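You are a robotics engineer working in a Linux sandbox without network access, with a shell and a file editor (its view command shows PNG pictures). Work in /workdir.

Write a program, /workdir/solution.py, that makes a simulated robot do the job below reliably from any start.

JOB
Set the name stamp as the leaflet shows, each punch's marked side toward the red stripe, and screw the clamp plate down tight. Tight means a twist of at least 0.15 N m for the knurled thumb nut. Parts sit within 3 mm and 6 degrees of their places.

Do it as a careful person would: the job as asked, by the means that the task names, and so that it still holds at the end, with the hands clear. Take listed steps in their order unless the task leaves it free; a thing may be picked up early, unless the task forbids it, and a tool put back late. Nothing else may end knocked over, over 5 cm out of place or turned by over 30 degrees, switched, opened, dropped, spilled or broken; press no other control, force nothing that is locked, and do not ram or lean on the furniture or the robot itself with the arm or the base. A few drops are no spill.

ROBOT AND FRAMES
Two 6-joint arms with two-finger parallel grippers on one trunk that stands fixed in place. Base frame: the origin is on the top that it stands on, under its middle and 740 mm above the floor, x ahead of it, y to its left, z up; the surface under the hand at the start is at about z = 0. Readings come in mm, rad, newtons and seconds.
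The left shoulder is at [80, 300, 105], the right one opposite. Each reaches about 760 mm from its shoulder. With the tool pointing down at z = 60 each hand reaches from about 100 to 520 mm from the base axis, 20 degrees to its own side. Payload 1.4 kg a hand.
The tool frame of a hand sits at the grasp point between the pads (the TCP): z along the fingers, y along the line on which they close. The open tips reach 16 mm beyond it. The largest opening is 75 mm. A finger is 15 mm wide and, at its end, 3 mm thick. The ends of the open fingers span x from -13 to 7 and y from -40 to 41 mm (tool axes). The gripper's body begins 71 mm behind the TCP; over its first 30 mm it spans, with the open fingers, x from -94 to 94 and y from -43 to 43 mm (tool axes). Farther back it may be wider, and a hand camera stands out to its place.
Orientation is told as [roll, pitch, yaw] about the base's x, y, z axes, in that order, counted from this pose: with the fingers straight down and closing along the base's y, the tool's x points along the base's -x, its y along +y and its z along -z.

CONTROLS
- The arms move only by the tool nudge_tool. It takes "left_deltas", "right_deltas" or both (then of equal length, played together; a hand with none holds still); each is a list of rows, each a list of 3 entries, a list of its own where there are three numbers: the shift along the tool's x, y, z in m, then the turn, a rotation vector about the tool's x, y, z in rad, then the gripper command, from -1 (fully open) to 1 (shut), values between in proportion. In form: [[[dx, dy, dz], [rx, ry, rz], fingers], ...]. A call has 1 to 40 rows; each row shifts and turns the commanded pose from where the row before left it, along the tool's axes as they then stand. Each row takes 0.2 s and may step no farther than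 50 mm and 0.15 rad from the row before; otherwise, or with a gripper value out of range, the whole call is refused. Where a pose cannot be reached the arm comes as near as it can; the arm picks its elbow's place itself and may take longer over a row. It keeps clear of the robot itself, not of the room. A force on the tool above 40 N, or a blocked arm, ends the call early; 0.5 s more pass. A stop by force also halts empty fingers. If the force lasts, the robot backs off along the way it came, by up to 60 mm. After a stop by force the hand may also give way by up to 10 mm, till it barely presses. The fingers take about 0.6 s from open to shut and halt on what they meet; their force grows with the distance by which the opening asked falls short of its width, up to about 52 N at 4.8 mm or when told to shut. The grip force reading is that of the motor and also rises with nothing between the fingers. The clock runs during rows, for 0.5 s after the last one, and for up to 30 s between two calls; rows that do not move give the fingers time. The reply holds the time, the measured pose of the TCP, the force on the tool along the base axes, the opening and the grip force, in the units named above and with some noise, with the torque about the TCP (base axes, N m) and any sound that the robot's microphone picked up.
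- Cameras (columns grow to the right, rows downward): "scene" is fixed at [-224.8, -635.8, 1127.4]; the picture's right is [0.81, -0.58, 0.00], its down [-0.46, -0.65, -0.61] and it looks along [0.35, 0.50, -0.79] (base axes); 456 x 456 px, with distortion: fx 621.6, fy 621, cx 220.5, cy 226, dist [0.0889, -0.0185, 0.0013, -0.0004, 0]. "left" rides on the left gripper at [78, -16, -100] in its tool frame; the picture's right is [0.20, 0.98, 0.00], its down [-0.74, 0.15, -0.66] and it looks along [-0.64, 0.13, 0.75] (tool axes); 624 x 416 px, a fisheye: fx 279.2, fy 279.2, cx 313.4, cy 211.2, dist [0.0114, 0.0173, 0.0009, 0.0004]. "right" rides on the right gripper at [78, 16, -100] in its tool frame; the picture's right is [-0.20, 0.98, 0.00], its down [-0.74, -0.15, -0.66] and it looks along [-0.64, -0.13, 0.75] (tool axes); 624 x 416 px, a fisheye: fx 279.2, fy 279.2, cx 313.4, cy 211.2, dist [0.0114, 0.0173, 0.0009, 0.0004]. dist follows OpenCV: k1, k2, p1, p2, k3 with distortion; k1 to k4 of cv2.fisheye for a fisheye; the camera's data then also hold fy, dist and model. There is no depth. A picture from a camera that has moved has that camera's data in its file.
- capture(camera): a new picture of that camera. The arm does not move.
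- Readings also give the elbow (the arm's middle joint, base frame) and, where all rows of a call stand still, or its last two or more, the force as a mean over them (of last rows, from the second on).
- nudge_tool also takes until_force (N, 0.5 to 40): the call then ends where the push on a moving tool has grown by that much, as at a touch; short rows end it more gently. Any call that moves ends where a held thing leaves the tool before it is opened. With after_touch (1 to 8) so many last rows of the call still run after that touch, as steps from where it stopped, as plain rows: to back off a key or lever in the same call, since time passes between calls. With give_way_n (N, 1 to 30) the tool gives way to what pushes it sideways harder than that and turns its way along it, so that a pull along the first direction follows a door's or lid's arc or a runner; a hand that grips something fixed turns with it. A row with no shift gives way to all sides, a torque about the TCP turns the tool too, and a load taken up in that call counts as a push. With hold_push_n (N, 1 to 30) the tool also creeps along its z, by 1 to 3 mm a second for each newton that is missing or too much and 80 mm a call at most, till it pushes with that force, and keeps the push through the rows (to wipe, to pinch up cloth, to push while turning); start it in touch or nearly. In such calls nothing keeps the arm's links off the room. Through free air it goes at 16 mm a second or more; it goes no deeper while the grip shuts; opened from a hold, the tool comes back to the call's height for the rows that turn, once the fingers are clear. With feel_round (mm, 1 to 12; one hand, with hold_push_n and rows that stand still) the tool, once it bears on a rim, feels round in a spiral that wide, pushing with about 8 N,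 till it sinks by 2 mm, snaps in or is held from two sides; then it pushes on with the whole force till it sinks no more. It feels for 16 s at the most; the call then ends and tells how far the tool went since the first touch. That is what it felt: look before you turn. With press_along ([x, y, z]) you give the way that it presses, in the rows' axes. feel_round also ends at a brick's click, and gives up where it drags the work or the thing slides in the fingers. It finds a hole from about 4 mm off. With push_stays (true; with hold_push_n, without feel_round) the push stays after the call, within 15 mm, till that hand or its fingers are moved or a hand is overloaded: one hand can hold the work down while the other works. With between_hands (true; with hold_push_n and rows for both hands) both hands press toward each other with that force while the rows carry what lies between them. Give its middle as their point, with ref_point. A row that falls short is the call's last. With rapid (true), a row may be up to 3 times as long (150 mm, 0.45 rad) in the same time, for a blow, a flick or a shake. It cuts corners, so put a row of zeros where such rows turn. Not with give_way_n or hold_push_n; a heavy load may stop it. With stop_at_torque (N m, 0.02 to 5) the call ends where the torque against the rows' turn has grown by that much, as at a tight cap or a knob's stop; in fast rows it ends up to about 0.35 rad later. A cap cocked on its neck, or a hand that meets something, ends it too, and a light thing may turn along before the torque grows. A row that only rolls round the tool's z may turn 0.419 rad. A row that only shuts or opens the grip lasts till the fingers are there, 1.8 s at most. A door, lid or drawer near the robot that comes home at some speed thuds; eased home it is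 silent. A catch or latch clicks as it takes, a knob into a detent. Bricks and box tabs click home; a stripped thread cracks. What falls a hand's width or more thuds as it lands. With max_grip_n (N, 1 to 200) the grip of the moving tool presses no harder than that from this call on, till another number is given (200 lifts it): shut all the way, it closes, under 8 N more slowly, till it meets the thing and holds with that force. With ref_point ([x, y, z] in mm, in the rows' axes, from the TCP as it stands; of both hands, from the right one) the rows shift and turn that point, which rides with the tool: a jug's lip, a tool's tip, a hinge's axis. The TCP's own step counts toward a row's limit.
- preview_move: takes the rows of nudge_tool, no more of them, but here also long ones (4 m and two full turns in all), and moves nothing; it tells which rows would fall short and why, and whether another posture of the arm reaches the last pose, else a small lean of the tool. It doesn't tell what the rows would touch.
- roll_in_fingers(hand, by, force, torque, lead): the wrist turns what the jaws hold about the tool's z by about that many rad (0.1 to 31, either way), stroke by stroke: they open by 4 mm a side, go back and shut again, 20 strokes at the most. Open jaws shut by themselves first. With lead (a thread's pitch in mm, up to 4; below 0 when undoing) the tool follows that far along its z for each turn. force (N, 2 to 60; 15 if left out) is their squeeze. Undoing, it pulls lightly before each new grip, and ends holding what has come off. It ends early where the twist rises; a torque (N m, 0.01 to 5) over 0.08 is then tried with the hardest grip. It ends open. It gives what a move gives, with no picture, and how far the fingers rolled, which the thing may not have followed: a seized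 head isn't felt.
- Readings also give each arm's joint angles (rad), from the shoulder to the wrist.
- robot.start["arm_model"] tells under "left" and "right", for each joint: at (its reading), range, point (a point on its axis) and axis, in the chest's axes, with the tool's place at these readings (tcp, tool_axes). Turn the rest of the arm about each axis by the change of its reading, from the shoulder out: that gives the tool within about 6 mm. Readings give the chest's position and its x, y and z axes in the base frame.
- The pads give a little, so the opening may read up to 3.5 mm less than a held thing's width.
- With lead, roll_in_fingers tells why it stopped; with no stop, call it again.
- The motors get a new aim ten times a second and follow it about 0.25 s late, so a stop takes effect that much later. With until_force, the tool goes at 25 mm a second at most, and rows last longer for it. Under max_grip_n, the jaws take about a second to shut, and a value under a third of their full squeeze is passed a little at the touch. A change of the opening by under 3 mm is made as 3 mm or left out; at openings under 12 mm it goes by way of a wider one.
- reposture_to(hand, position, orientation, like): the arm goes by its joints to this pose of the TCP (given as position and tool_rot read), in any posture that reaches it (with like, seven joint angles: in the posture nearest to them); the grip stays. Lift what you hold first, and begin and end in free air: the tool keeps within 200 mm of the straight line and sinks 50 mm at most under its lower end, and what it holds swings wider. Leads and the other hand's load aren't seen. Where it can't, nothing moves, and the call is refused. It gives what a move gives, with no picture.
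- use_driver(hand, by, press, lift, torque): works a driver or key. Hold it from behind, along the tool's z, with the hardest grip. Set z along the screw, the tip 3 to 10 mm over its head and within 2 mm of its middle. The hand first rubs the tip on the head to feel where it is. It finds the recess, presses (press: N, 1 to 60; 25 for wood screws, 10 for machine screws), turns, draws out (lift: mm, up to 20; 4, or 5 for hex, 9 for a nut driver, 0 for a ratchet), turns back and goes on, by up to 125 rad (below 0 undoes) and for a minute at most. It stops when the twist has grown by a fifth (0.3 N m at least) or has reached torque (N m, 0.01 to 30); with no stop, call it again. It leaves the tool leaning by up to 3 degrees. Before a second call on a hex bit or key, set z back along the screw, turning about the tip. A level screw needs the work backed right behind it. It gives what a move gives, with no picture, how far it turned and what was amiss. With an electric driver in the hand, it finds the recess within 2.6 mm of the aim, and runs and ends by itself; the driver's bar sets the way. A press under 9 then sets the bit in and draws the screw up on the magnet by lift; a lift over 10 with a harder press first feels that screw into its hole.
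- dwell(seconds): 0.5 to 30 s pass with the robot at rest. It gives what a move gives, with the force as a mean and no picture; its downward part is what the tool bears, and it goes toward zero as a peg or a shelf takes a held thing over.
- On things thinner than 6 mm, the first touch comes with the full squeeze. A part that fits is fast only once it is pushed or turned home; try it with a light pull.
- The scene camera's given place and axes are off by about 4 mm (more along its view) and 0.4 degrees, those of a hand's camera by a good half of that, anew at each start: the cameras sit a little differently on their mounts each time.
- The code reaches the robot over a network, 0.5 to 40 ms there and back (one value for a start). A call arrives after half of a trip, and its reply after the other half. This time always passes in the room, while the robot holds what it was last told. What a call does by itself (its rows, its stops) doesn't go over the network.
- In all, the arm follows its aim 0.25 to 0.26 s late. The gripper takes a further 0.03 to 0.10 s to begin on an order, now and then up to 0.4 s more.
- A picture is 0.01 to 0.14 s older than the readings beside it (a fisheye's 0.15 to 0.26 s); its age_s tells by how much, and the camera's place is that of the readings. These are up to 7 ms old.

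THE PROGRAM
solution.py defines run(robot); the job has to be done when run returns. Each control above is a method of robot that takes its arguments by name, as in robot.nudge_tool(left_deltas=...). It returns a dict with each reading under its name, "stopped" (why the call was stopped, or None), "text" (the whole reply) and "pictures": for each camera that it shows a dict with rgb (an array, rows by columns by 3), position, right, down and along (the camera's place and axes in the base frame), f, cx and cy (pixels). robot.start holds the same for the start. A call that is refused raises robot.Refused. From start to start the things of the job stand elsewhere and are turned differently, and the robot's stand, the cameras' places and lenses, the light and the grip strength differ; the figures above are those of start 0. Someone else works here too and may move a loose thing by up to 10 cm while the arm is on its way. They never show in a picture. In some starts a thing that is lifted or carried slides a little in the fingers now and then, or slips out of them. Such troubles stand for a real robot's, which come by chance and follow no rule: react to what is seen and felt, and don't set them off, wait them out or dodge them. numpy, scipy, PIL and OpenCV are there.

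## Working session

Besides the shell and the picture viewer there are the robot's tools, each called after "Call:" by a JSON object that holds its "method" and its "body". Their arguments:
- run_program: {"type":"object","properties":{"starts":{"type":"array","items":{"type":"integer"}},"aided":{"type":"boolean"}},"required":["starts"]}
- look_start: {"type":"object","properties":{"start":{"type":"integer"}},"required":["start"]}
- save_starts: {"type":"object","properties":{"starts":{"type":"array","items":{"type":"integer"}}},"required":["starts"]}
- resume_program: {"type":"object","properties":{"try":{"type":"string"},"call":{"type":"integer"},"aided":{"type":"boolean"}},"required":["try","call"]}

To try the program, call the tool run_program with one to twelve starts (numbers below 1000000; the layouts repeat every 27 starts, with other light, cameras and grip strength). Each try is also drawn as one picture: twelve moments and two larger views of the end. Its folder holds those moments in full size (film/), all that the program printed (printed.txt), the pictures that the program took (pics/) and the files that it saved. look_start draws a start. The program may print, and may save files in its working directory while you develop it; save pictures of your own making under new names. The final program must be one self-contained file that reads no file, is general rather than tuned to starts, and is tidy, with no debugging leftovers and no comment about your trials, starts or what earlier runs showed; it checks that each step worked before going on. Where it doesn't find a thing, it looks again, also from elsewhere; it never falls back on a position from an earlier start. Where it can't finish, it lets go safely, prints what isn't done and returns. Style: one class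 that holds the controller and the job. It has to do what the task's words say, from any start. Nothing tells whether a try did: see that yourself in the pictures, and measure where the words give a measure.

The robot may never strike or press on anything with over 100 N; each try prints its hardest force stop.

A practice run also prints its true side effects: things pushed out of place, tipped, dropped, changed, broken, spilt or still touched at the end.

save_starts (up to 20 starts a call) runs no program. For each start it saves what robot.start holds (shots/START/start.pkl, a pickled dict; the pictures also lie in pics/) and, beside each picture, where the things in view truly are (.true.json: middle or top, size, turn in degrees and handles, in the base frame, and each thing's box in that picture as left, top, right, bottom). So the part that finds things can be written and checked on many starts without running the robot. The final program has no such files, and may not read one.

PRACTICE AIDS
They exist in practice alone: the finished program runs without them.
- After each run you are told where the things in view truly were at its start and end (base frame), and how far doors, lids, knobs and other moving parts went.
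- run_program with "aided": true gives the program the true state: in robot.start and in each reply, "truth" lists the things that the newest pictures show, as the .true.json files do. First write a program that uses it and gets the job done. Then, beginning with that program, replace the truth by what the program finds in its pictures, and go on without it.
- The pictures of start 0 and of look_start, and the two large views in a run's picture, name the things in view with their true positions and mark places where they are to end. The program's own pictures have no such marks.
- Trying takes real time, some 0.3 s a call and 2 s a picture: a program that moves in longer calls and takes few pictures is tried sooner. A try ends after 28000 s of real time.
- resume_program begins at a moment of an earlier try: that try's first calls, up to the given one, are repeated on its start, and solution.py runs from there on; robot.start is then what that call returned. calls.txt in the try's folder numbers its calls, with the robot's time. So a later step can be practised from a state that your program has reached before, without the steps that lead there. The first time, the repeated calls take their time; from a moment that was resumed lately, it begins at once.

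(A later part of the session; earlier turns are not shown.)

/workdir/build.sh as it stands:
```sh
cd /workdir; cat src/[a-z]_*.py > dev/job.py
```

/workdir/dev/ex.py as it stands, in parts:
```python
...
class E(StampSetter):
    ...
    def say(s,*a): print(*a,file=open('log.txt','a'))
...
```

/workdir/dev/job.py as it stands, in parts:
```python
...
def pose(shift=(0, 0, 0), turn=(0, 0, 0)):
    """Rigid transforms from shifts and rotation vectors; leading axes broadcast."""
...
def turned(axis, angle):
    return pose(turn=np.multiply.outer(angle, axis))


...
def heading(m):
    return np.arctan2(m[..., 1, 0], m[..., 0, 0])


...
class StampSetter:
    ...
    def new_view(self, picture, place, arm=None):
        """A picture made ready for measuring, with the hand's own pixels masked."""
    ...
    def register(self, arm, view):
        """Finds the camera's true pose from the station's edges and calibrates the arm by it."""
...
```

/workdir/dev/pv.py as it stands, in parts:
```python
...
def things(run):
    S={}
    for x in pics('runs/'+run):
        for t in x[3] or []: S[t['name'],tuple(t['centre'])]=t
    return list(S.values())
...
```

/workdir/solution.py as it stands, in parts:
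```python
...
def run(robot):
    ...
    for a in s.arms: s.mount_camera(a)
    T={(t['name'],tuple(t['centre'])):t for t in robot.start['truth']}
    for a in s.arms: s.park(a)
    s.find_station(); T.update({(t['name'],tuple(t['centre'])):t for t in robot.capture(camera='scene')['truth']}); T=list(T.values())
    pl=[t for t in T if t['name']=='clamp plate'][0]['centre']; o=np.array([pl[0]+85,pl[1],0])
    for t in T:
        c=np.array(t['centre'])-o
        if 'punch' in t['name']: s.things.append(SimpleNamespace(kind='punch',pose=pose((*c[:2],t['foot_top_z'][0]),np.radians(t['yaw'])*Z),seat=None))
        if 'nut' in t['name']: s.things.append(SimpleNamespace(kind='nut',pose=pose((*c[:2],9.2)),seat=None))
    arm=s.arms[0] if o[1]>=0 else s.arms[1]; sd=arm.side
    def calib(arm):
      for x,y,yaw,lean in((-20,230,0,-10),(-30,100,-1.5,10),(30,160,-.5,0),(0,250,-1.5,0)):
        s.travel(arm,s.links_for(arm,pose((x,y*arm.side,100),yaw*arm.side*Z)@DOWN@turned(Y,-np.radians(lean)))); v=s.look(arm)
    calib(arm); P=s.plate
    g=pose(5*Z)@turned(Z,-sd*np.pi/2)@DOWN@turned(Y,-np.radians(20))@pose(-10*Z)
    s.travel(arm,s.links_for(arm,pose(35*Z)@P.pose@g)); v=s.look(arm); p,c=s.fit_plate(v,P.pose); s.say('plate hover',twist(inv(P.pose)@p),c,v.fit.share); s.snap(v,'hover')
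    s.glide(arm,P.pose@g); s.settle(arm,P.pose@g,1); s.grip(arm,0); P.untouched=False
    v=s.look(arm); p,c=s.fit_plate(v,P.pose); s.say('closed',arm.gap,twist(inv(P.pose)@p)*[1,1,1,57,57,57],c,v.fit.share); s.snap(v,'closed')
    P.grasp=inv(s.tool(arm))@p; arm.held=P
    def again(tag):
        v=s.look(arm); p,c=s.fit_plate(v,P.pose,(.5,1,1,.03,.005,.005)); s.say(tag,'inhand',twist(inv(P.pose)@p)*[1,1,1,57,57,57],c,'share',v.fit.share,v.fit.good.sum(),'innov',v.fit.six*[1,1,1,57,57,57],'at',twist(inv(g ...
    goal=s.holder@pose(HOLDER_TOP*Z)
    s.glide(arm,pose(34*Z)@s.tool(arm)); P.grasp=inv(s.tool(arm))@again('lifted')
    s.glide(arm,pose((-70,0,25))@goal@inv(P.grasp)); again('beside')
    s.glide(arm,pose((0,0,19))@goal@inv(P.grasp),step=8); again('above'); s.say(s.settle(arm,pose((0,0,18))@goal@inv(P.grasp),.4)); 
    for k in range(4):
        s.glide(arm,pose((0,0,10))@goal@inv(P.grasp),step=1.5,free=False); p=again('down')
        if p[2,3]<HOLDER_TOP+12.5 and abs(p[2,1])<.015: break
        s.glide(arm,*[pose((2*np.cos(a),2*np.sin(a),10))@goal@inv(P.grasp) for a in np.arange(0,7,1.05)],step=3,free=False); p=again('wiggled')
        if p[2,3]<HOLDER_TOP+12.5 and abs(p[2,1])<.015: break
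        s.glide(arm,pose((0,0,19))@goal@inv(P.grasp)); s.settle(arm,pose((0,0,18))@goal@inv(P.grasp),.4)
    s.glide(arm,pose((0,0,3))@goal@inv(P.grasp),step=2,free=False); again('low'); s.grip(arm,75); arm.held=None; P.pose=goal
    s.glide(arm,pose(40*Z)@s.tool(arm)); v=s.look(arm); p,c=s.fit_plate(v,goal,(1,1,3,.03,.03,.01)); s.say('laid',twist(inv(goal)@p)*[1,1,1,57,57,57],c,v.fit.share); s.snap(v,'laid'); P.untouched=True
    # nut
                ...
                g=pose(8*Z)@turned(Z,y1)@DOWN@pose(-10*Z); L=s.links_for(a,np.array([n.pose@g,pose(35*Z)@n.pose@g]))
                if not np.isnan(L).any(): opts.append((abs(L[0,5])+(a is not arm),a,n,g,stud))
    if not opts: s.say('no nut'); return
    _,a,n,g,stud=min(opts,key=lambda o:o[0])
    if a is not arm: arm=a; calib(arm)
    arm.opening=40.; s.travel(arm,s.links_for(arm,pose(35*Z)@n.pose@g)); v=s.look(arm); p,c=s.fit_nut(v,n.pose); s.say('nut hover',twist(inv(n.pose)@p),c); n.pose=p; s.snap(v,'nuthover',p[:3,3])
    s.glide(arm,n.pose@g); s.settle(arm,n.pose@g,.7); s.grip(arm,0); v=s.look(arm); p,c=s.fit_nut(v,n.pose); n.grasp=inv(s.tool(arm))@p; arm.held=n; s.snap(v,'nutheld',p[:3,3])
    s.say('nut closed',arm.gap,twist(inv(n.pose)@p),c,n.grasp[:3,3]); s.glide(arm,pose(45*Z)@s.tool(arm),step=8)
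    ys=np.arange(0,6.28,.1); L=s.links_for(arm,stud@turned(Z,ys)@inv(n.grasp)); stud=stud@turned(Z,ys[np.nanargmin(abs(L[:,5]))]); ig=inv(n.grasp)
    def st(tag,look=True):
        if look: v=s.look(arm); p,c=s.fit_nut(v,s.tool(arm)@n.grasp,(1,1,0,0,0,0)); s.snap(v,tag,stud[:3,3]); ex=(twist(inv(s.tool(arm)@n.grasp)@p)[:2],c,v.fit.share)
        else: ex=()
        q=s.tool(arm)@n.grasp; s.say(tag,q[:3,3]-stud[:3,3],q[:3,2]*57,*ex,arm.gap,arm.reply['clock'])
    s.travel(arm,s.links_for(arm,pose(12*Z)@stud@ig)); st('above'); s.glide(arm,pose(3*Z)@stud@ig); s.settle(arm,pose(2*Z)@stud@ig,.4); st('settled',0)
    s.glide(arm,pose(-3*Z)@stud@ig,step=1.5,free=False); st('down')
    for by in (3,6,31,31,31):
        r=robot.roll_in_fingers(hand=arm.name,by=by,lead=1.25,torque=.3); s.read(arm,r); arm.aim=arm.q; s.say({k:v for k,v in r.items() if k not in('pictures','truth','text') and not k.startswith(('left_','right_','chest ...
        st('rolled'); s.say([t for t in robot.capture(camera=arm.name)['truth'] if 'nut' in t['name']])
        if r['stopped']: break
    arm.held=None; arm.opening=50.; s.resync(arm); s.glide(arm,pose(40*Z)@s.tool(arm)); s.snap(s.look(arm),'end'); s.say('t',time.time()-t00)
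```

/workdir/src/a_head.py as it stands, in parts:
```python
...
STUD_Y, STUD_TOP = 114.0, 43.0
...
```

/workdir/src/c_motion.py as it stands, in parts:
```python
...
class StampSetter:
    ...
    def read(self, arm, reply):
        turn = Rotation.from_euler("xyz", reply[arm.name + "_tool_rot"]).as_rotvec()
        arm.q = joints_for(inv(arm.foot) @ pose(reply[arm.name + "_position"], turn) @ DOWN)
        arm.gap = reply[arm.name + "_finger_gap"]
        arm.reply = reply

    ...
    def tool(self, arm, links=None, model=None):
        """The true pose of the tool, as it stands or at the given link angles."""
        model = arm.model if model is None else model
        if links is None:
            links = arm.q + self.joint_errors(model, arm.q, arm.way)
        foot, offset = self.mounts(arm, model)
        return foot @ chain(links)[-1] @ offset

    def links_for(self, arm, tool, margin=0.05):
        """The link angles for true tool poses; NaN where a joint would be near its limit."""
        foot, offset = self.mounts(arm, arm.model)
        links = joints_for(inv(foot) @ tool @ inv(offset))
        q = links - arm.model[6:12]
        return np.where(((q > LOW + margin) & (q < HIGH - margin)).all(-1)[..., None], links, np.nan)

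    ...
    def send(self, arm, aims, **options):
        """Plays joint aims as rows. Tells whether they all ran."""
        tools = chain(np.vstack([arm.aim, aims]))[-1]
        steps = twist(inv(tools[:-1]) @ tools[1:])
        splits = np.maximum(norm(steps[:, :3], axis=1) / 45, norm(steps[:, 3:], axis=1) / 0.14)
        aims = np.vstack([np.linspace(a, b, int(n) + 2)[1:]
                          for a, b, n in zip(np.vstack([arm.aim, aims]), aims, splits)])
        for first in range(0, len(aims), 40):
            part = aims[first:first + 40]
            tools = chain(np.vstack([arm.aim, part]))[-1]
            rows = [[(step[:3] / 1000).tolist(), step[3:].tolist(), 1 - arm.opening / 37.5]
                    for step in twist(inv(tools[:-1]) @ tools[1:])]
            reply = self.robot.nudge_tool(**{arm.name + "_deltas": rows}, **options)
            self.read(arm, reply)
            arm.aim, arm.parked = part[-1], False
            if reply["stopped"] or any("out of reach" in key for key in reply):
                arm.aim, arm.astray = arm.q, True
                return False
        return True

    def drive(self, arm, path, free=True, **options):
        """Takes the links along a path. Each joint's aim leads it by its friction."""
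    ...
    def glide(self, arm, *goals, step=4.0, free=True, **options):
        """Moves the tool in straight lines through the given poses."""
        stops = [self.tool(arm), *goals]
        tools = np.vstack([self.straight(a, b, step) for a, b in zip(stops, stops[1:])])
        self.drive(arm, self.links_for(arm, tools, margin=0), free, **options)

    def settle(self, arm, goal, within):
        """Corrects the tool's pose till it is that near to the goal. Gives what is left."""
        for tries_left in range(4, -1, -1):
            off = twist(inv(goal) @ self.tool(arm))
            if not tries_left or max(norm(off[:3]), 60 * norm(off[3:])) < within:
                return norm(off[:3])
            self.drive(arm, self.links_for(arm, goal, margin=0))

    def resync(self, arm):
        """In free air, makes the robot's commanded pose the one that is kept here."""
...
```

View /workdir/v/a.png

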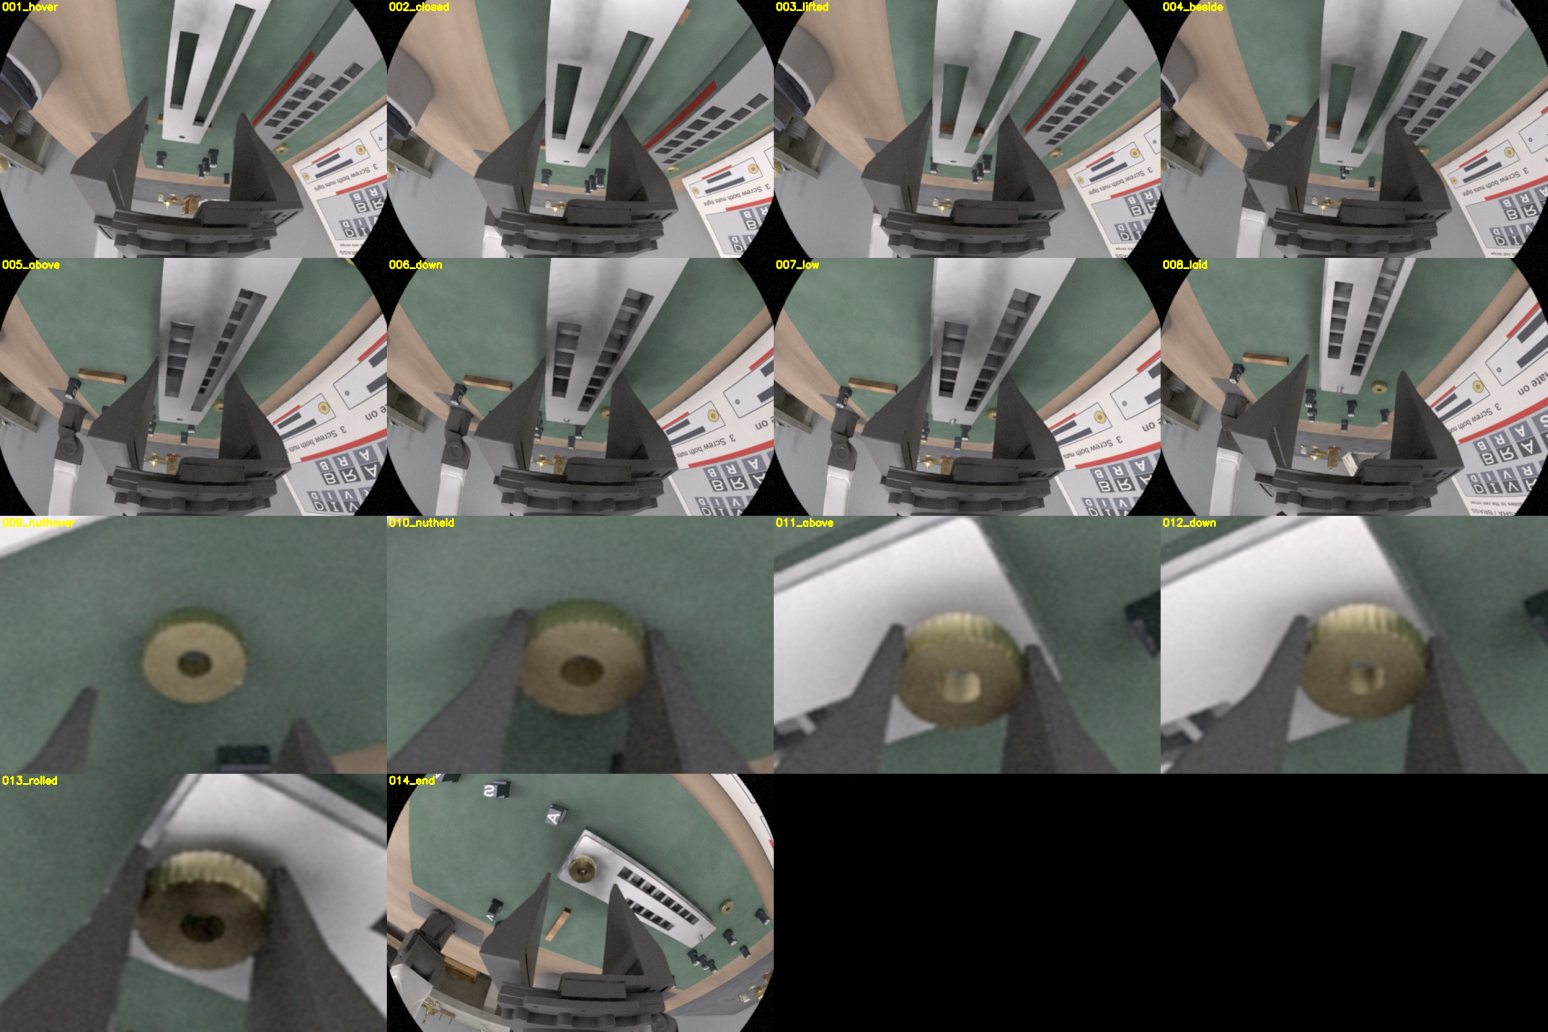

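```bash
cd /workdir && sed -i 's/^NUT_RADIUS, NUT_HOLE, NUT_HIGH = .*/NUT_RADIUS, NUT_HOLE, NUT_HIGH = 12.2, 4.1, 10.7/' src/a_head.py && python3 - <<'E'
p='src/c_motion.py'; s=open(p).read()
s=s.replace('''        splits = np.maximum(norm(steps[:, :3], axis=1) / 45, norm(steps[:, 3:], axis=1) / 0.14)
''','''        splits = np.maximum(norm(steps[:, :3], axis=1) / 45, norm(steps[:, 3:], axis=1) / 0.14)
        splits /= 3 if options.get("rapid") else 1
''')
open(p,'w').write(s)
s=open('solution.py').read()
s=s[:s.index("    for by in (3,6,31")]
s=s.replace("s.things.append(SimpleNamespace(kind='nut'","s.things.append(SimpleNamespace(kind='nut'").replace("for k in range(4):","for k in range(6):")
s=s.replace("    ys=np.arange(0,6.28,.1); L=s.links_for(arm,stud@turned(Z,ys)@inv(n.grasp)); stud=stud@turned(Z,ys[np.nanargmin(abs(L[:,5]))]); ig=inv(n.grasp)",
"    ys=np.arange(0,6.28,.05); L=s.links_for(arm,stud@turned(Z,ys)@inv(n.grasp),.1); stud=stud@turned(Z,ys[np.nanargmin(L[:,5])]); ig=inv(n.grasp); ys=np.arange(0,6,.05); ok=~np.isnan(s.links_for(arm,stud@turned(Z,-ys)@ig,.1)[:,5]); span=ys[np.argmin(ok[3:])+2]; s.say('span',span)")
s+='''    V=[]
    def stroke(z0,z1,a0,a1,step,**o):
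        f=np.linspace(0,1,int(abs(a1-a0)/step)+2)[1:]
        try: s.drive(arm,s.links_for(arm,stud@pose(np.outer(z0+(z1-z0)*f,Z),np.outer(-(a0+(a1-a0)*f),Z))@ig,0),free=False,**o); return True
        except Trouble as e: s.say('  stop',e); return False
    def tr(tag):
        r=arm.reply; st(tag,0); s.say('     lag',(arm.aim-arm.q)*1e3,'F',r[arm.name+'_contact_force'],'T',r[arm.name+'_wrist_torque'],'ang',-heading(inv(stud)@s.tool(arm)@n.grasp)%6.283,[l for l in r['text'].split('\\n') if not l.startswith(('left_','right_','chest','clock'))])
    def tru():
        r=robot.capture(camera=arm.name); v=s.new_view(r['pictures'][arm.name],None,arm); s.register(arm,v); V.append((r['pictures'][arm.name],v.pose,arm.gap)); pickle.dump(V,open('V.pkl','wb'))
        t=min([t for t in r['truth'] if 'nut' in t['name']] or [None],key=lambda t:t and norm(t['centre'][:2]-o[:2]-stud[:2,3])); s.say('     TRUE',t and (t['centre']-o-stud[:3,3],t['yaw'],t['tilt'],t['foot_top_z']))
    grip={0:200,1:20,2:30}[int(os.getcwd().split('start')[-1])%3]; s.say('grip',grip)
    tru()
    for k in range(4):
        stroke(-3,-4,0,span,.135); tr('first'); tru()
        s.glide(arm,stud@pose(5*Z,-span*Z)@ig,step=2,free=False); tr('pulled'); tru()
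        if (s.tool(arm)@n.grasp)[2,3]<STUD_TOP+2: break
        stroke(5,5,span,0,.135); s.settle(arm,pose(2*Z)@stud@ig,.4); s.glide(arm,pose(-3*Z)@stud@ig,step=1.5,free=False); st('down')
    else: return
    z=-span*1.25/6.283; s.glide(arm,stud@pose(z*Z,-span*Z)@ig,step=3,free=False); arm.held=None
    for k in range(16):
        s.grip(arm,38); stroke(z,z,span,0,.4,rapid=True); st('back',0); s.grip(arm,0,max_grip_n=grip); z1=z-span*1.25/6.283
        ok=stroke(z,z1,0,span,.3,rapid=True,stop_at_torque=.25); tr('stroke %d'%k); tru(); z=z1
        if not ok: break
    if not ok:
        a=-heading(inv(stud)@s.tool(arm)@n.grasp)%6.283; s.grip(arm,38); tr('opened'); s.resync(arm); tr('resync'); stroke(z,z,a,1,.135); s.settle(arm,stud@pose(z*Z,-1*Z)@ig,.5); s.grip(arm,0); tr('regrip'); tru(); a=1
        for d in (.03,.03,.03,.03,.05,.05,.1,.2):
            stroke(z,z,a,a+d,.02); a+=d; tr('to %.2f'%a); tru()
    s.grip(arm,45); s.resync(arm); s.glide(arm,pose(40*Z)@s.tool(arm)); tru(); s.say('t',time.time()-t00)
'''
open('solution.py','w').write(s)
E
sh build.sh
```

```text
(no output)
```

Call:
{"method": "run_program", "body": {"starts": [24,26,7], "aided": true}}

```text
start 24: the program ran to its end; ended at 211 s after 141 calls; force stops 0; side effects: none; picture: runs/014_start24/film.png
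truly, at the start (base frame, mm): letter punch middle [188.0, -350.0, 25.0], turned -82.0 degrees; letter punch middle [437.0, 72.0, 25.0], turned 104.0 degrees; letter punch middle [225.0, 271.0, 25.0], turned -82.0 degrees; letter punch middle [483.0, 175.0, 25.0], turned 67.0 degrees; letter punch middle [189.0, -61.0, 25.0], turned -147.0 degrees; letter punch middle [434.0, -72.0, 25.0], turned -109.0 degrees; letter punch middle [418.0, -338.0, 25.0], turned 140.0 degrees; letter punch middle [354.0, 241.0, 25.0], turned 72.0 degrees; letter punch middle [445.0, -151.0, 25.0], turned -28.0 degrees; letter punch middle [169.0, 65.0, 16.0], turned -29.0 degrees; letter punch middle [315.0, -48.0, 25.0], turned -33.0 degrees; letter punch middle [170.0, -208.0, 16.0], turned 30.0 degrees; letter punch middle [315.0, -81.0, 25.0], turned -100.0 degrees; clamp plate middle [260.0, -50.0, 22.0], turned -90.0 degrees; knurled thumb nut middle [325.0, 132.0, 14.0], turned 88.0 degrees; knurled thumb nut middle [400.0, -220.0, 14.0], turned 49.0 degrees
truly, at the end (base frame, mm): letter punch middle [188.0, -350.0, 25.0], turned -82.0 degrees; letter punch middle [437.0, 72.0, 25.0], turned 104.0 degrees; letter punch middle [225.0, 271.0, 25.0], turned -82.0 degrees; letter punch middle [483.0, 175.0, 25.0], turned 67.0 degrees; letter punch middle [189.0, -61.0, 25.0], turned -147.0 degrees; letter punch middle [434.0, -72.0, 25.0], turned -109.0 degrees; letter punch middle [418.0, -338.0, 25.0], turned 140.0 degrees; letter punch middle [354.0, 241.0, 25.0], turned 72.0 degrees; letter punch middle [445.0, -151.0, 25.0], turned -28.0 degrees; letter punch middle [169.0, 65.0, 16.0], turned -29.0 degrees; letter punch middle [315.0, -48.0, 25.0], turned -33.0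 degrees; letter punch middle [170.0, -208.0, 16.0], turned 30.0 degrees; letter punch middle [315.0, -81.0, 25.0], turned -100.0 degrees; clamp plate middle [375.0, -50.0, 30.0], turned -90.0 degrees; knurled thumb nut middle [325.0, 132.0, 14.0], turned 88.0 degrees; knurled thumb nut middle [375.0, -162.0, 38.0], turned 146.0 degrees

start 26: the program ran to its end; ended at 216 s after 146 calls; force stops 0; side effects: none; picture: runs/014_start26/film.png
truly, at the start (base frame, mm): letter punch middle [114.0, -48.0, 16.0], turned 17.0 degrees; letter punch middle [433.0, 212.0, 25.0], turned -23.0 degrees; letter punch middle [202.0, 367.0, 25.0], turned -134.0 degrees; letter punch middle [294.0, 232.0, 25.0], turned 179.0 degrees; letter punch middle [210.0, -280.0, 25.0], turned -49.0 degrees; letter punch middle [323.0, 208.0, 25.0], turned 11.0 degrees; letter punch middle [296.0, -343.0, 25.0], turned -106.0 degrees; letter punch middle [359.0, 238.0, 25.0], turned 117.0 degrees; letter punch middle [372.0, -188.0, 25.0], turned 98.0 degrees; letter punch middle [147.0, 206.0, 25.0], turned 77.0 degrees; letter punch middle [408.0, 131.0, 25.0], turned -45.0 degrees; letter punch middle [203.0, -401.0, 8.0], turned -14.0 degrees; letter punch middle [446.0, -210.0, 25.0], turned -51.0 degrees; clamp plate middle [210.0, 0.0, 22.0], turned -90.0 degrees; knurled thumb nut middle [395.0, 200.0, 14.0], turned 90.0 degrees; knurled thumb nut middle [406.0, 21.0, 14.0], turned 81.0 degrees
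truly, at the end (base frame, mm): letter punch middle [114.0, -48.0, 16.0], turned 17.0 degrees; letter punch middle [433.0, 212.0, 25.0], turned -21.0 degrees; letter punch middle [202.0, 367.0, 25.0], turned -134.0 degrees; letter punch middle [294.0, 232.0, 25.0], turned 179.0 degrees; letter punch middle [210.0, -280.0, 25.0], turned -49.0 degrees; letter punch middle [323.0, 208.0, 25.0], turned 11.0 degrees; letter punch middle [296.0, -343.0, 25.0], turned -106.0 degrees; letter punch middle [359.0, 238.0, 25.0], turned 117.0 degrees; letter punch middle [372.0, -188.0, 25.0], turned 98.0 degrees; letter punch middle [147.0, 206.0, 25.0], turned 77.0 degrees; letter punch middle [408.0, 131.0, 25.0], turned -45.0 degrees; letter punch middle [203.0, -401.0, 8.0], turned -14.0 degrees; letter punch middle [446.0, -210.0, 25.0], turned -51.0 degrees; clamp plate middle [325.0, 1.0, 30.0], turned -90.0 degrees; knurled thumb nut middle [324.0, 113.0, 41.0], turned -120.0 degrees; knurled thumb nut middle [406.0, 21.0, 14.0], turned 81.0 degrees

start 7: the program ran to its end; ended at 309 s after 180 calls; force stops 0; side effects: none; picture: runs/014_start7/film.png
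truly, at the start (base frame, mm): letter punch middle [149.0, -125.0, 25.0], turned 90.0 degrees; letter punch middle [398.0, 219.0, 25.0], turned -132.0 degrees; letter punch middle [196.0, 186.0, 25.0], turned -180.0 degrees; letter punch middle [449.0, 121.0, 25.0], turned -110.0 degrees; letter punch middle [121.0, 113.0, 16.0], turned -53.0 degrees; letter punch middle [353.0, 226.0, 25.0], turned -74.0 degrees; letter punch middle [358.0, -328.0, 25.0], turned 24.0 degrees; letter punch middle [351.0, 292.0, 25.0], turned 74.0 degrees; letter punch middle [357.0, -204.0, 25.0], turned 112.0 degrees; letter punch middle [155.0, 169.0, 25.0], turned 48.0 degrees; letter punch middle [355.0, 160.0, 25.0], turned 8.0 degrees; letter punch middle [181.0, -225.0, 25.0], turned 106.0 degrees; letter punch middle [435.0, -230.0, 25.0], turned -56.0 degrees; clamp plate middle [210.0, 0.0, 22.0], turned -90.0 degrees; knurled thumb nut middle [403.0, 123.0, 14.0], turned -81.0 degrees; knurled thumb nut middle [389.0, -126.0, 14.0], turned 56.0 degrees
truly, at the end (base frame, mm): letter punch middle [149.0, -125.0, 25.0], turned 90.0 degrees; letter punch middle [398.0, 219.0, 25.0], turned -132.0 degrees; letter punch middle [196.0, 186.0, 25.0], turned -180.0 degrees; letter punch middle [449.0, 121.0, 25.0], turned -110.0 degrees; letter punch middle [121.0, 113.0, 16.0], turned -53.0 degrees; letter punch middle [353.0, 226.0, 25.0], turned -74.0 degrees; letter punch middle [358.0, -328.0, 25.0], turned 24.0 degrees; letter punch middle [351.0, 292.0, 25.0], turned 74.0 degrees; letter punch middle [357.0, -204.0, 25.0], turned 112.0 degrees; letter punch middle [155.0, 169.0, 25.0], turned 48.0 degrees; letter punch middle [355.0, 160.0, 25.0], turned 8.0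 degrees; letter punch middle [181.0, -225.0, 25.0], turned 106.0 degrees; letter punch middle [435.0, -230.0, 25.0], turned -56.0 degrees; clamp plate middle [325.0, 0.0, 30.0], turned -90.0 degrees; knurled thumb nut middle [325.0, 112.0, 38.0], turned 16.0 degrees; knurled thumb nut middle [389.0, -126.0, 14.0], turned 56.0 degrees
```

```bash
cd /workdir; for d in runs/014*; do echo $d; sed -n '/^nut closed/,$p' $d/log.txt | cut -c1-260 | head -60; done
```

```text
runs/014_start24
nut closed 24.7 [0.28 0.06 0.   0.   0.   0.  ] 0.7051282051282052 [ 0.7   0.03 17.16]
span 4.1000000000000005
above [ 0.34  0.82 11.18] [ 0.52 -0.78 56.99] [0.12 0.15] 0.32051282051282054 0.9029411764705882 24.7 70.8
settled [-0.4  -0.5   2.45] [ 0.03  0.01 57.  ] 24.7 75.8
down [-0.06  1.19 -2.81] [ 0.1  -0.17 57.  ] [0.12 0.05] 0.6410256410256411 0.8241042345276873 24.7 77.4
grip 200
     TRUE (array([0., 2., 3.]), 173.0, 0, [40.0, 51.0])
first [ 1.05  0.86 -3.61] [-0.31  0.04 57.  ] 24.7 84.8
     lag [  7.55 -24.58  18.71 -16.98 -10.01  32.64] F [5.9, -0.2, 0.9] T [0.07, -0.26, 0.09] ang 4.080553117696256 ["right joints allow a turn about the tool's z of: [0.0, -4.189]"]
     TRUE (array([0., 2., 2.]), -61.0, 0, [40.0, 50.0])
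pulled [-0.99  0.19 -3.2 ] [ 0.    0.31 57.  ] 24.7 86.6
     lag [  3.77 -27.73 -45.14  41.93  12.28  14.32] F [-4.6, -1.6, -11.8] T [0.34, -0.21, 0.03] ang 4.096246859882215 ["right joints allow a turn about the tool's z of: [0.0, -4.189]"]
     TRUE (array([-1.,  2.,  2.]), -62.0, 0, [40.0, 50.0])
back [ 1.42 -1.7   0.65] [-0.78  0.16 56.99] 37.7 92.0
stroke 0 [1.16 4.03 0.11] [-0.58 -0.81 56.99] 24.0 98.5
     lag [  6.31 -21.62  17.77  -9.98   3.14  45.74] F [5.3, 0.3, 0.8] T [0.04, -0.35, 0.03] ang 4.066007857040411 ["right joints allow a turn about the tool's z of: [0.0, -4.189]"]
     TRUE (array([-1.,  2.,  1.]), 68.0, 0, [39.0, 49.0])
back [ 1.63 -2.13 -0.5 ] [-0.78  0.31 56.99] 38.2 103.1
stroke 1 [ 1.24  4.01 -1.06] [-0.57 -0.81 56.99] 24.7 109.1
     lag [  6.6  -22.74  17.62  -8.89   3.27  48.46] F [4.5, 1.3, -0.3] T [0.02, -0.36, 0.1] ang 4.06357830549552 ["right joints allow a turn about the tool's z of: [0.0, -4.189]"]
     TRUE (array([-1.,  2.,  0.]), -161.0, 0, [38.0, 49.0])
back [ 1.64 -2.23 -0.09] [-0.82  0.35 56.99] 37.7 113.8
stroke 2 [ 1.6   4.37 -0.96] [-0.39 -0.8  56.99] 24.2 119.5
     lag [  5.59 -24.45  23.56 -16.08   3.97  35.61] F [5.6, 0.4, 0.9] T [0.05, -0.28, 0.08] ang 4.075475778180353 ["right joints allow a turn about the tool's z of: [0.0, -4.189]"]
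     TRUE (array([-1.,  2.,  0.]), -25.0, 0, [37.0, 48.0])
back [ 1.49 -1.31 -1.51] [-0.53  0.35 57.  ] 38.4 123.8
stroke 3 [ 0.79  5.34 -1.98] [-0.21 -1.4  56.98] 24.2 130.7
     lag [  8.58 -24.69  20.99 -13.51  15.04  46.69] F [4.5, 0.4, 0.2] T [0.08, -0.29, 0.07] ang 4.067380022688724 ["right joints allow a turn about the tool's z of: [0.0, -4.189]"]
     TRUE (array([-1.,  2., -1.]), 102.0, 0, [36.0, 47.0])
back [ 1.6  -1.11 -0.95] [-0.54  0.19 57.  ] 38.4 135.4
stroke 4 [ 0.66  5.87 -1.7 ] [-0.23 -1.6  56.98] 24.7 142.2
     lag [  8.07 -20.66  19.9  -14.89  18.63  34.16] F [4.6, 0.5, 1.3] T [0.13, -0.29, 0.12] ang 4.07936206380818 ["right joints allow a turn about the tool's z of: [0.0, -4.189]"]
     TRUE (array([ 0.,  2., -2.]), -126.0, 0, [36.0, 46.0])
back [ 2.98 -2.61 -2.38] [-0.68  0.31 57.  ] 37.9 146.5
stroke 5 [ 1.27  6.97 -2.59] [-0.56 -1.48 56.98] 24.0 152.6
     lag [  4.09 -21.74  21.19 -10.02  14.46  46.1 ] F [4.8, 0.6, 0.8] T [0.02, -0.38, 0.11] ang 4.063289498998513 ["right joints allow a turn about the tool's z of: [0.0, -4.189]"]
     TRUE (array([ 0.,  2., -3.]), 8.0, 0, [35.0, 45.0])
back [ 1.97 -1.24 -2.68] [-0.62  0.25 57.  ] 37.9 157.3
stroke 6 [ 1.17  5.58 -3.83] [-0.59 -1.14 56.99] 24.5 163.3
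     lag [  5.07 -21.69  20.57 -10.88   8.39  49.98] F [4.5, 0.7, 1.4] T [-0.02, -0.34, 0.09] ang 4.06045379513303 ["right joints allow a turn about the tool's z of: [0.0, -4.189]"]
     TRUE (array([ 0.,  2., -4.]), 136.0, 0, [34.0, 45.0])
back [ 1.84 -1.25 -3.72] [-0.89  0.19 56.99] 37.4 168.2
stroke 7 [ 1.07  5.36 -4.56] [-0.65 -1.37 56.98] 24.7 173.8
     lag [  7.62 -19.12  16.95  -7.68  11.92  52.09] F [5.6, 0.6, 1.1] T [0.05, -0.34, 0.09] ang 4.06081872624584 ["right joints allow a turn about the tool's z of: [0.0, -4.189]"]
     TRUE (array([ 0.,  2., -4.]), -91.0, 0, [33.0, 44.0])
back [ 2.1  -1.59 -5.29] [-0.67  0.31 57.  ] 37.7 178.7
  stop the right arm was stopped: stopped in row 9 (right hand): the torque grew by the amount asked; the commanded pose is now the measured one
stroke 8 [-4.12  0.81 -6.06] [ 0.75 -1.25 56.98] 24.5 183.2
     lag [0. 0. 0. 0. 0. 0.] F [-3.3, -0.6, 0.7] T [-0.02, -0.1, -0.64] ang 2.1847767932612747 ["right joints allow a turn about the tool's z of: [2.094, -2.094]", 'stopped in row 9 (right hand): the torque grew by the amount asked; the commanded pose is now t
     TRUE (array([ 0.,  2., -5.]), 146.0, 0, [33.0, 43.0])
opened [-2.86 -2.43 -5.8 ] [ 0.66 -1.32 56.98] 38.2 185.1
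     lag [ -3.35  -1.25   3.24  -1.42  -0.79 102.9 ] F [-3.0, -2.3, -0.7] T [0.06, -0.01, -0.09] ang 2.086853273741686 ["right joints allow a turn about the tool's z of: [2.094, -2.094]"]
resync [-3.4   0.07 -5.66] [ 0.57 -1.4  56.98] 38.2 185.8
     lag [-1.31  0.59  1.16  0.78  0.42 34.78] F [-0.1, -0.1, 0.5] T [0.07, -0.02, 0.07] ang 2.1569701817169924 []
regrip [-0.95 -0.04 -8.85] [ 0.16  0.22 57.  ] 24.7 193.7
     lag [  6.07 -25.85  11.31  11.77 -14.34 -12.5 ] F [5.7, 1.6, -0.5] T [0.02, 0.03, -0.1] ang 0.9960128277612801 ["right joints allow a turn about the tool's z of: [3.142, -1.047]"]
     TRUE (array([ 0.,  2., -5.]), 147.0, 0, [33.0, 43.0])
to 1.03 [-0.46 -0.53 -9.44] [ 0.23  0.17 57.  ] 24.7 195.0
     lag [-11.29  20.56 -27.66  14.41 -13.13  32.34] F [-6.6, -3.2, -0.3] T [0.02, -0.08, 0.26] ang 1.0112978868395863 ["right joints allow a turn about the tool's z of: [3.142, -1.047]"]
     TRUE (array([ 0.,  2., -5.]), 147.0, 0, [33.0, 43.0])
runs/014_start26
nut closed 24.0 [0.79 1.96 0.   0.   0.   0.  ] 0.9358974358974359 [-0.86 -0.24 23.3 ]
span 4.1000000000000005
above [-1.45 -0.92  8.87] [ 0.14  0.45 57.  ] [-0.57  0.15] 0.038461538461538464 0.751219512195122 24.0 77.8
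settled [0.91 1.05 1.43] [-0.09 -0.02 57.  ] 24.0 82.8
down [ 0.86  0.41 -0.26] [-0.18 -0.19 57.  ] [ 0.66 -0.54] 0.13924050632911392 0.7085427135678392 24.0 84.4
grip 30
     TRUE (array([1., 0., 5.]), -171.0, 1, [43.0, 54.0])
first [-0.18 -2.59 -3.17] [ 0.03  0.71 57.  ] 24.0 92.3
     lag [ 12.3  -31.71  23.01 -13.82   9.55  31.27] F [2.4, -4.8, -0.4] T [-0.13, -0.34, 0.13] ang 4.086704343691137 ["left joints allow a turn about the tool's z of: [0.0, -4.189]"]
     TRUE (array([ 0., -2.,  2.]), -47.0, 0, [40.0, 50.0])
pulled [-1.65 -2.44 -3.58] [ 0.45  0.66 56.99] 24.0 94.1
     lag [ 11.6  -37.76 -40.36  47.06 -29.83  15.04] F [-3.0, 1.5, -12.6] T [-0.13, -0.36, 0.08] ang 4.102491953820581 ["left joints allow a turn about the tool's z of: [0.0, -4.189]"]
     TRUE (array([ 0., -2.,  2.]), -48.0, 0, [40.0, 50.0])
back [-1.27 -2.06  2.63] [-0.42  0.63 56.99] 38.1 99.6
stroke 0 [ 0.29 -0.87  0.97] [-0.06  0.59 57.  ] 0.0 105.9
     lag [  8.85 -28.28  25.83 -20.32  12.06  32.42] F [3.2, -4.5, 1.7] T [0.09, -0.02, 0.04] ang 4.082037810293386 ["left joints allow a turn about the tool's z of: [0.0, -4.189]"]
     TRUE (array([ 0., -2.,  2.]), -48.0, 0, [40.0, 50.0])
back [-1.27 -3.01  1.66] [-0.34  0.5  57.  ] 38.1 111.1
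stroke 1 [-2.07 -0.05 -0.16] [ 0.23  0.52 57.  ] 0.0 117.2
     lag [ 10.69 -24.4   20.81 -23.65   9.6   36.06] F [3.2, -3.9, 3.0] T [0.05, 0.0, 0.06] ang 4.080200858151134 ["left joints allow a turn about the tool's z of: [0.0, -4.189]"]
     TRUE (array([ 0., -2.,  2.]), -40.0, 0, [40.0, 50.0])
back [-0.76 -2.92  0.67] [-0.35  0.5  57.  ] 38.1 122.3
stroke 2 [-4.69  0.47 -0.09] [ 0.58  0.44 57.  ] 0.0 128.6
     lag [ 13.6  -21.07  21.45 -33.12   6.55  44.03] F [2.6, -4.9, 2.9] T [0.02, 0.05, 0.09] ang 4.075070155922441 ["left joints allow a turn about the tool's z of: [0.0, -4.189]"]
     TRUE (array([ 0., -2.,  2.]), -43.0, 0, [40.0, 50.0])
back [-0.98 -4.19 -0.96] [-0.45  0.93 56.99] 38.1 133.8
stroke 3 [ 1.25 -2.13 -3.39] [-0.5   1.01 56.99] 24.3 140.3
     lag [ 10.03 -26.51  15.32  -0.66  11.83  41.91] F [2.5, -3.5, 0.2] T [-0.14, -0.2, 0.08] ang 4.073891225525259 ["left joints allow a turn about the tool's z of: [0.0, -4.189]"]
     TRUE (array([ 0., -2.,  1.]), 104.0, 0, [39.0, 49.0])
back [-0.52 -2.92 -2.69] [-0.18  0.87 56.99] 38.4 144.7
stroke 4 [ 3.83 -0.84 -3.63] [-0.93  0.43 56.99] 24.6 150.8
     lag [  9.11 -31.57  21.57  -3.04  24.49  42.11] F [3.9, -4.3, 0.8] T [-0.15, -0.17, 0.06] ang 4.072457903855004 ["left joints allow a turn about the tool's z of: [0.0, -4.189]"]
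     TRUE (array([ 0., -2.,  0.]), -129.0, 0, [38.0, 49.0])
back [-1.35 -4.5  -2.62] [-0.16  1.07 56.99] 37.8 154.9
stroke 5 [ 6.51  0.8  -3.36] [-1.59  0.04 56.98] 24.3 161.0
     lag [  7.18 -30.79  22.67  -0.92  37.38  41.27] F [3.3, -3.6, 0.6] T [-0.04, -0.09, 0.06] ang 4.071024919269211 ["left joints allow a turn about the tool's z of: [0.0, -4.189]"]
     TRUE (array([-1., -2.,  0.]), 16.0, 0, [37.0, 48.0])
back [-1.85 -3.44 -3.85] [-0.03  0.8  56.99] 38.1 165.4
stroke 6 [ 4.7  -0.03 -5.26] [-1.39  0.59 56.98] 25.0 171.5
     lag [  7.6  -25.39  13.31   7.08  27.8   46.38] F [3.6, -3.6, 0.8] T [-0.14, -0.2, 0.07] ang 4.066590846877192 ["left joints allow a turn about the tool's z of: [0.0, -4.189]"]
     TRUE (array([-1., -2., -1.]), 145.0, 0, [37.0, 47.0])
back [-1.54 -3.02 -5.23] [-0.05  0.37 57.  ] 37.8 175.9
stroke 7 [ 2.77 -0.48 -6.63] [-0.97  0.72 56.99] 25.0 182.0
     lag [  8.71 -24.63  11.59   3.98  21.15  43.51] F [3.6, -3.5, 0.7] T [-0.14, -0.18, 0.06] ang 4.070759003896018 ["left joints allow a turn about the tool's z of: [0.0, -4.189]"]
     TRUE (array([-1., -2., -2.]), -88.0, 0, [36.0, 46.0])
back [-1.07 -1.17 -4.36] [-0.26  0.44 57.  ] 37.8 186.4
  stop the left arm was stopped: stopped in row 3 (left hand): the held thing left the tool; the commanded pose is now the measured one
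stroke 8 [ 1.95 -3.58 -4.5 ] [-0.39  0.08 57.  ] 0.0 189.7
     lag [0. 0. 0. 0. 0. 0.] F [0.5, 1.7, 1.1] T [-0.03, -0.05, -0.09] ang 0.6504900750141575 ["left joints allow a turn about the tool's z of: [3.491, -0.698]", 'stopped in row 3 (left hand): the held thing left the tool; the commanded pose is now the measure
     TRUE (array([-1., -2., -2.]), -91.0, 0, [36.0, 46.0])
opened [ 1.12 -4.68 -4.33] [-0.59  0.02 57.  ] 38.1 191.1
     lag [-0.32  0.77 -0.6   0.67 -0.18  4.66] F [2.4, -1.1, 1.3] T [0.02, 0.04, -0.09] ang 0.6754069860941967 ["left joints allow a turn about the tool's z of: [3.491, -0.698]"]
resync [ 1.12 -4.48 -4.33] [-0.59  0.02 57.  ] 38.1 191.8
     lag [-0.84  1.14 -1.07  0.78 -0.19  4.14] F [0.0, -0.5, 0.0] T [-0.01, -0.02, -0.03] ang 0.6754069196090127 []
regrip [  0.26  -1.17 -12.85] [ 0.26  0.72 56.99] 25.0 198.7
     lag [ 6.14 19.02  2.96  3.72  5.92 13.16] F [-1.5, -1.2, 3.7] T [0.01, -0.06, 0.05] ang 1.000879579720421 ["left joints allow a turn about the tool's z of: [3.142, -1.047]"]
     TRUE (array([-1., -2., -2.]), -92.0, 0, [36.0, 46.0])
to 1.03 [ -0.2   -2.01 -13.02] [ 0.19  0.15 57.  ] 25.0 199.9
     lag [ -4.72  16.12 -32.27  29.62 -16.84  19.26] F [-6.9, 4.0, -3.9] T [-0.22, -0.11, 0.12] ang 1.0307562308386866 ["left joints allow a turn about the tool's z of: [3.142, -1.047]"]
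     TRUE (array([-1., -2., -2.]), -93.0, 0, [36.0, 46.0])
runs/014_start7
nut closed 24.4 [ 0.17 -0.42  0.    0.    0.    0.  ] 0.8461538461538461 [-0.32 -0.16 17.92]
span 4.15
above [-2.78 -0.31 13.43] [ 0.36  0.41 57.  ] [-0.8   0.39] 0.038461538461538464 0.8 24.4 79.1
settled [-1.   -0.11  2.54] [ 0.11  0.24 57.  ] 24.4 84.2
down [ 0.23 -1.33 -1.75] [ 0.2   0.16 57.  ] [-0.71  0.08] 0.2987012987012987 0.7461139896373057 24.4 85.7
grip 20
     TRUE (array([ 0., -2.,  3.]), 34.0, 0, [40.0, 51.0])
first [-0.34 -2.1  -2.54] [-0.25  0.44 57.  ] 24.4 93.1
     lag [ 11.12 -19.29  11.52  -4.76  16.01  28.74] F [3.5, -5.6, 1.6] T [0.09, 0.06, 0.09] ang 4.141298196727607 ["left joints allow a turn about the tool's z of: [0.0, -4.189]"]
     TRUE (array([ 0., -2.,  2.]), 157.0, 0, [40.0, 50.0])
pulled [-0.21 -0.98 -2.17] [ 0.18  0.29 57.  ] 24.4 94.7
     lag [  6.05 -30.79 -37.37  41.44 -18.07  14.09] F [-1.8, -1.0, -10.4] T [-0.06, -0.22, 0.1] ang 4.150782456509236 ["left joints allow a turn about the tool's z of: [0.0, -4.189]"]
     TRUE (array([ 0., -2.,  2.]), 156.0, 0, [40.0, 50.0])
back [-1.   -2.13  2.2 ] [-0.06  0.72 57.  ] 38.4 99.9
stroke 0 [ 0.89 -2.07 -0.21] [-0.68  0.32 57.  ] 24.6 106.4
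     lag [ 12.83 -20.27  11.2    0.88  -9.1   39.09] F [2.3, -5.9, 2.6] T [-0.11, -0.05, 0.08] ang 4.132611393550812 ["left joints allow a turn about the tool's z of: [0.0, -4.189]"]
     TRUE (array([ 0., -2.,  1.]), -78.0, 0, [39.0, 49.0])
back [-2.19 -3.46  0.83] [-0.03  1.01 56.99] 37.5 111.8
stroke 1 [ 2.23 -1.37 -1.48] [-0.93  0.44 56.99] 25.2 118.0
     lag [  9.21 -18.84   7.01   8.26  -7.77  37.89] F [2.4, -4.7, 0.4] T [-0.1, -0.08, 0.12] ang 4.130209230337146 ["left joints allow a turn about the tool's z of: [0.0, -4.189]"]
     TRUE (array([ 0., -2.,  0.]), 52.0, 0, [38.0, 49.0])
back [-2.43 -3.71 -0.46] [ 0.11  0.87 56.99] 38.1 123.5
stroke 2 [ 3.06 -1.18 -2.39] [-1.13  0.23 56.99] 24.9 130.3
     lag [  9.41 -19.31   6.27   9.65  -2.66  27.89] F [2.8, -5.2, 1.3] T [-0.11, -0.08, 0.12] ang 4.140306384727076 ["left joints allow a turn about the tool's z of: [0.0, -4.189]"]
     TRUE (array([ 0., -2.,  0.]), -178.0, 0, [37.0, 48.0])
back [-1.86 -3.44 -1.32] [ 0.1   1.   56.99] 38.1 135.0
stroke 3 [ 2.41 -0.77 -3.13] [-1.24  0.49 56.98] 24.6 141.9
     lag [  9.36 -14.43   0.94  14.45  -4.52  41.96] F [2.2, -5.2, 1.3] T [-0.15, -0.13, 0.09] ang 4.126264640603771 ["left joints allow a turn about the tool's z of: [0.0, -4.189]"]
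     TRUE (array([ 0., -2., -1.]), -49.0, 0, [36.0, 47.0])
back [-1.17 -4.35 -2.04] [-0.28  1.16 56.99] 37.5 147.6
stroke 4 [ 3.1  -0.54 -3.94] [-1.24  0.11 56.99] 25.2 153.8
     lag [ 10.05 -19.57   6.49   9.54   0.37  39.53] F [1.7, -5.3, 0.8] T [-0.07, -0.09, 0.06] ang 4.12924438790477 ["left joints allow a turn about the tool's z of: [0.0, -4.189]"]
     TRUE (array([ 0., -2., -2.]), 83.0, 0, [36.0, 46.0])
back [-0.97 -3.   -2.5 ] [ 0.13  0.88 56.99] 38.1 158.6
stroke 5 [ 2.45 -0.89 -4.54] [-1.06 -0.01 56.99] 24.6 165.5
     lag [ 12.07 -22.02  10.75   4.04  -0.31  43.59] F [2.9, -5.6, 0.6] T [-0.08, -0.03, 0.09] ang 4.127214664203237 ["left joints allow a turn about the tool's z of: [0.0, -4.189]"]
     TRUE (array([ 0., -2., -3.]), -142.0, 0, [35.0, 45.0])
back [-2.28 -3.17 -5.1 ] [ 0.07  0.88 56.99] 37.8 171.1
stroke 6 [ 2.19 -1.04 -6.23] [-0.94 -0.1  56.99] 24.6 177.9
     lag [ 11.75 -22.03   7.41   4.83  -0.61  23.31] F [3.6, -5.9, -0.9] T [-0.02, -0.07, 0.09] ang 4.14717795509908 ["left joints allow a turn about the tool's z of: [0.0, -4.189]"]
     TRUE (array([ 0., -2., -4.]), -17.0, 0, [34.0, 45.0])
back [-1.86 -2.25 -4.54] [-0.02  0.77 56.99] 37.8 182.6
stroke 7 [ 1.49 -1.26 -6.11] [-0.91  0.42 56.99] 25.2 188.9
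     lag [ 10.64 -16.89   6.04   6.67  -7.44  40.67] F [2.1, -4.6, 0.9] T [-0.07, -0.13, 0.11] ang 4.128859818694399 ["left joints allow a turn about the tool's z of: [0.0, -4.189]"]
     TRUE (array([ 0., -2., -4.]), 114.0, 0, [33.0, 44.0])
back [-1.7  -2.83 -6.61] [ 0.15  0.86 56.99] 38.1 194.4
stroke 8 [ 2.27 -1.01 -7.22] [-1.21  0.35 56.99] 25.2 202.1
     lag [ 12.05 -18.93   6.25  11.5   -2.9   60.74] F [2.8, -5.3, 0.4] T [-0.07, 0.03, 0.28] ang 4.11012411425579 ["left joints allow a turn about the tool's z of: [0.0, -4.189]"]
     TRUE (array([ 0., -2., -5.]), 21.0, 0, [33.0, 43.0])
back [-1.89 -2.72 -7.3 ] [ 0.09  0.87 56.99] 38.1 207.5
stroke 9 [ 1.25 -1.43 -8.76] [-0.52  0.41 57.  ] 24.9 215.9
     lag [  9.15 -22.67   9.81   3.49 -12.06  42.11] F [2.9, -6.0, 0.9] T [-0.1, 0.02, 0.26] ang 4.125941187431439 ["left joints allow a turn about the tool's z of: [0.0, -4.189]"]
     TRUE (array([ 0., -2., -5.]), 20.0, 0, [33.0, 43.0])
back [-1.82 -3.01 -7.37] [ 0.32  0.95 56.99] 38.1 220.7
stroke 10 [ 2.46 -1.17 -9.68] [-0.56  0.29 57.  ] 25.2 229.7
     lag [  7.25 -27.    14.27   2.44 -10.39  44.81] F [4.0, -5.8, 1.1] T [-0.03, 0.04, 0.24] ang 4.121306844153625 ["left joints allow a turn about the tool's z of: [0.0, -4.189]"]
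     TRUE (array([ 0., -2., -5.]), 20.0, 0, [33.0, 43.0])
back [-1.6  -2.36 -9.35] [ 0.43  0.82 56.99] 38.1 234.4
stroke 11 [ -0.47  -2.3  -10.36] [-0.25  0.56 57.  ] 24.9 242.5
     lag [ 12.94 -24.27  13.03   0.05 -17.42  64.39] F [2.8, -4.5, 1.7] T [-0.08, 0.0, 0.3] ang 4.107501282089609 ["left joints allow a turn about the tool's z of: [0.0, -4.189]"]
```

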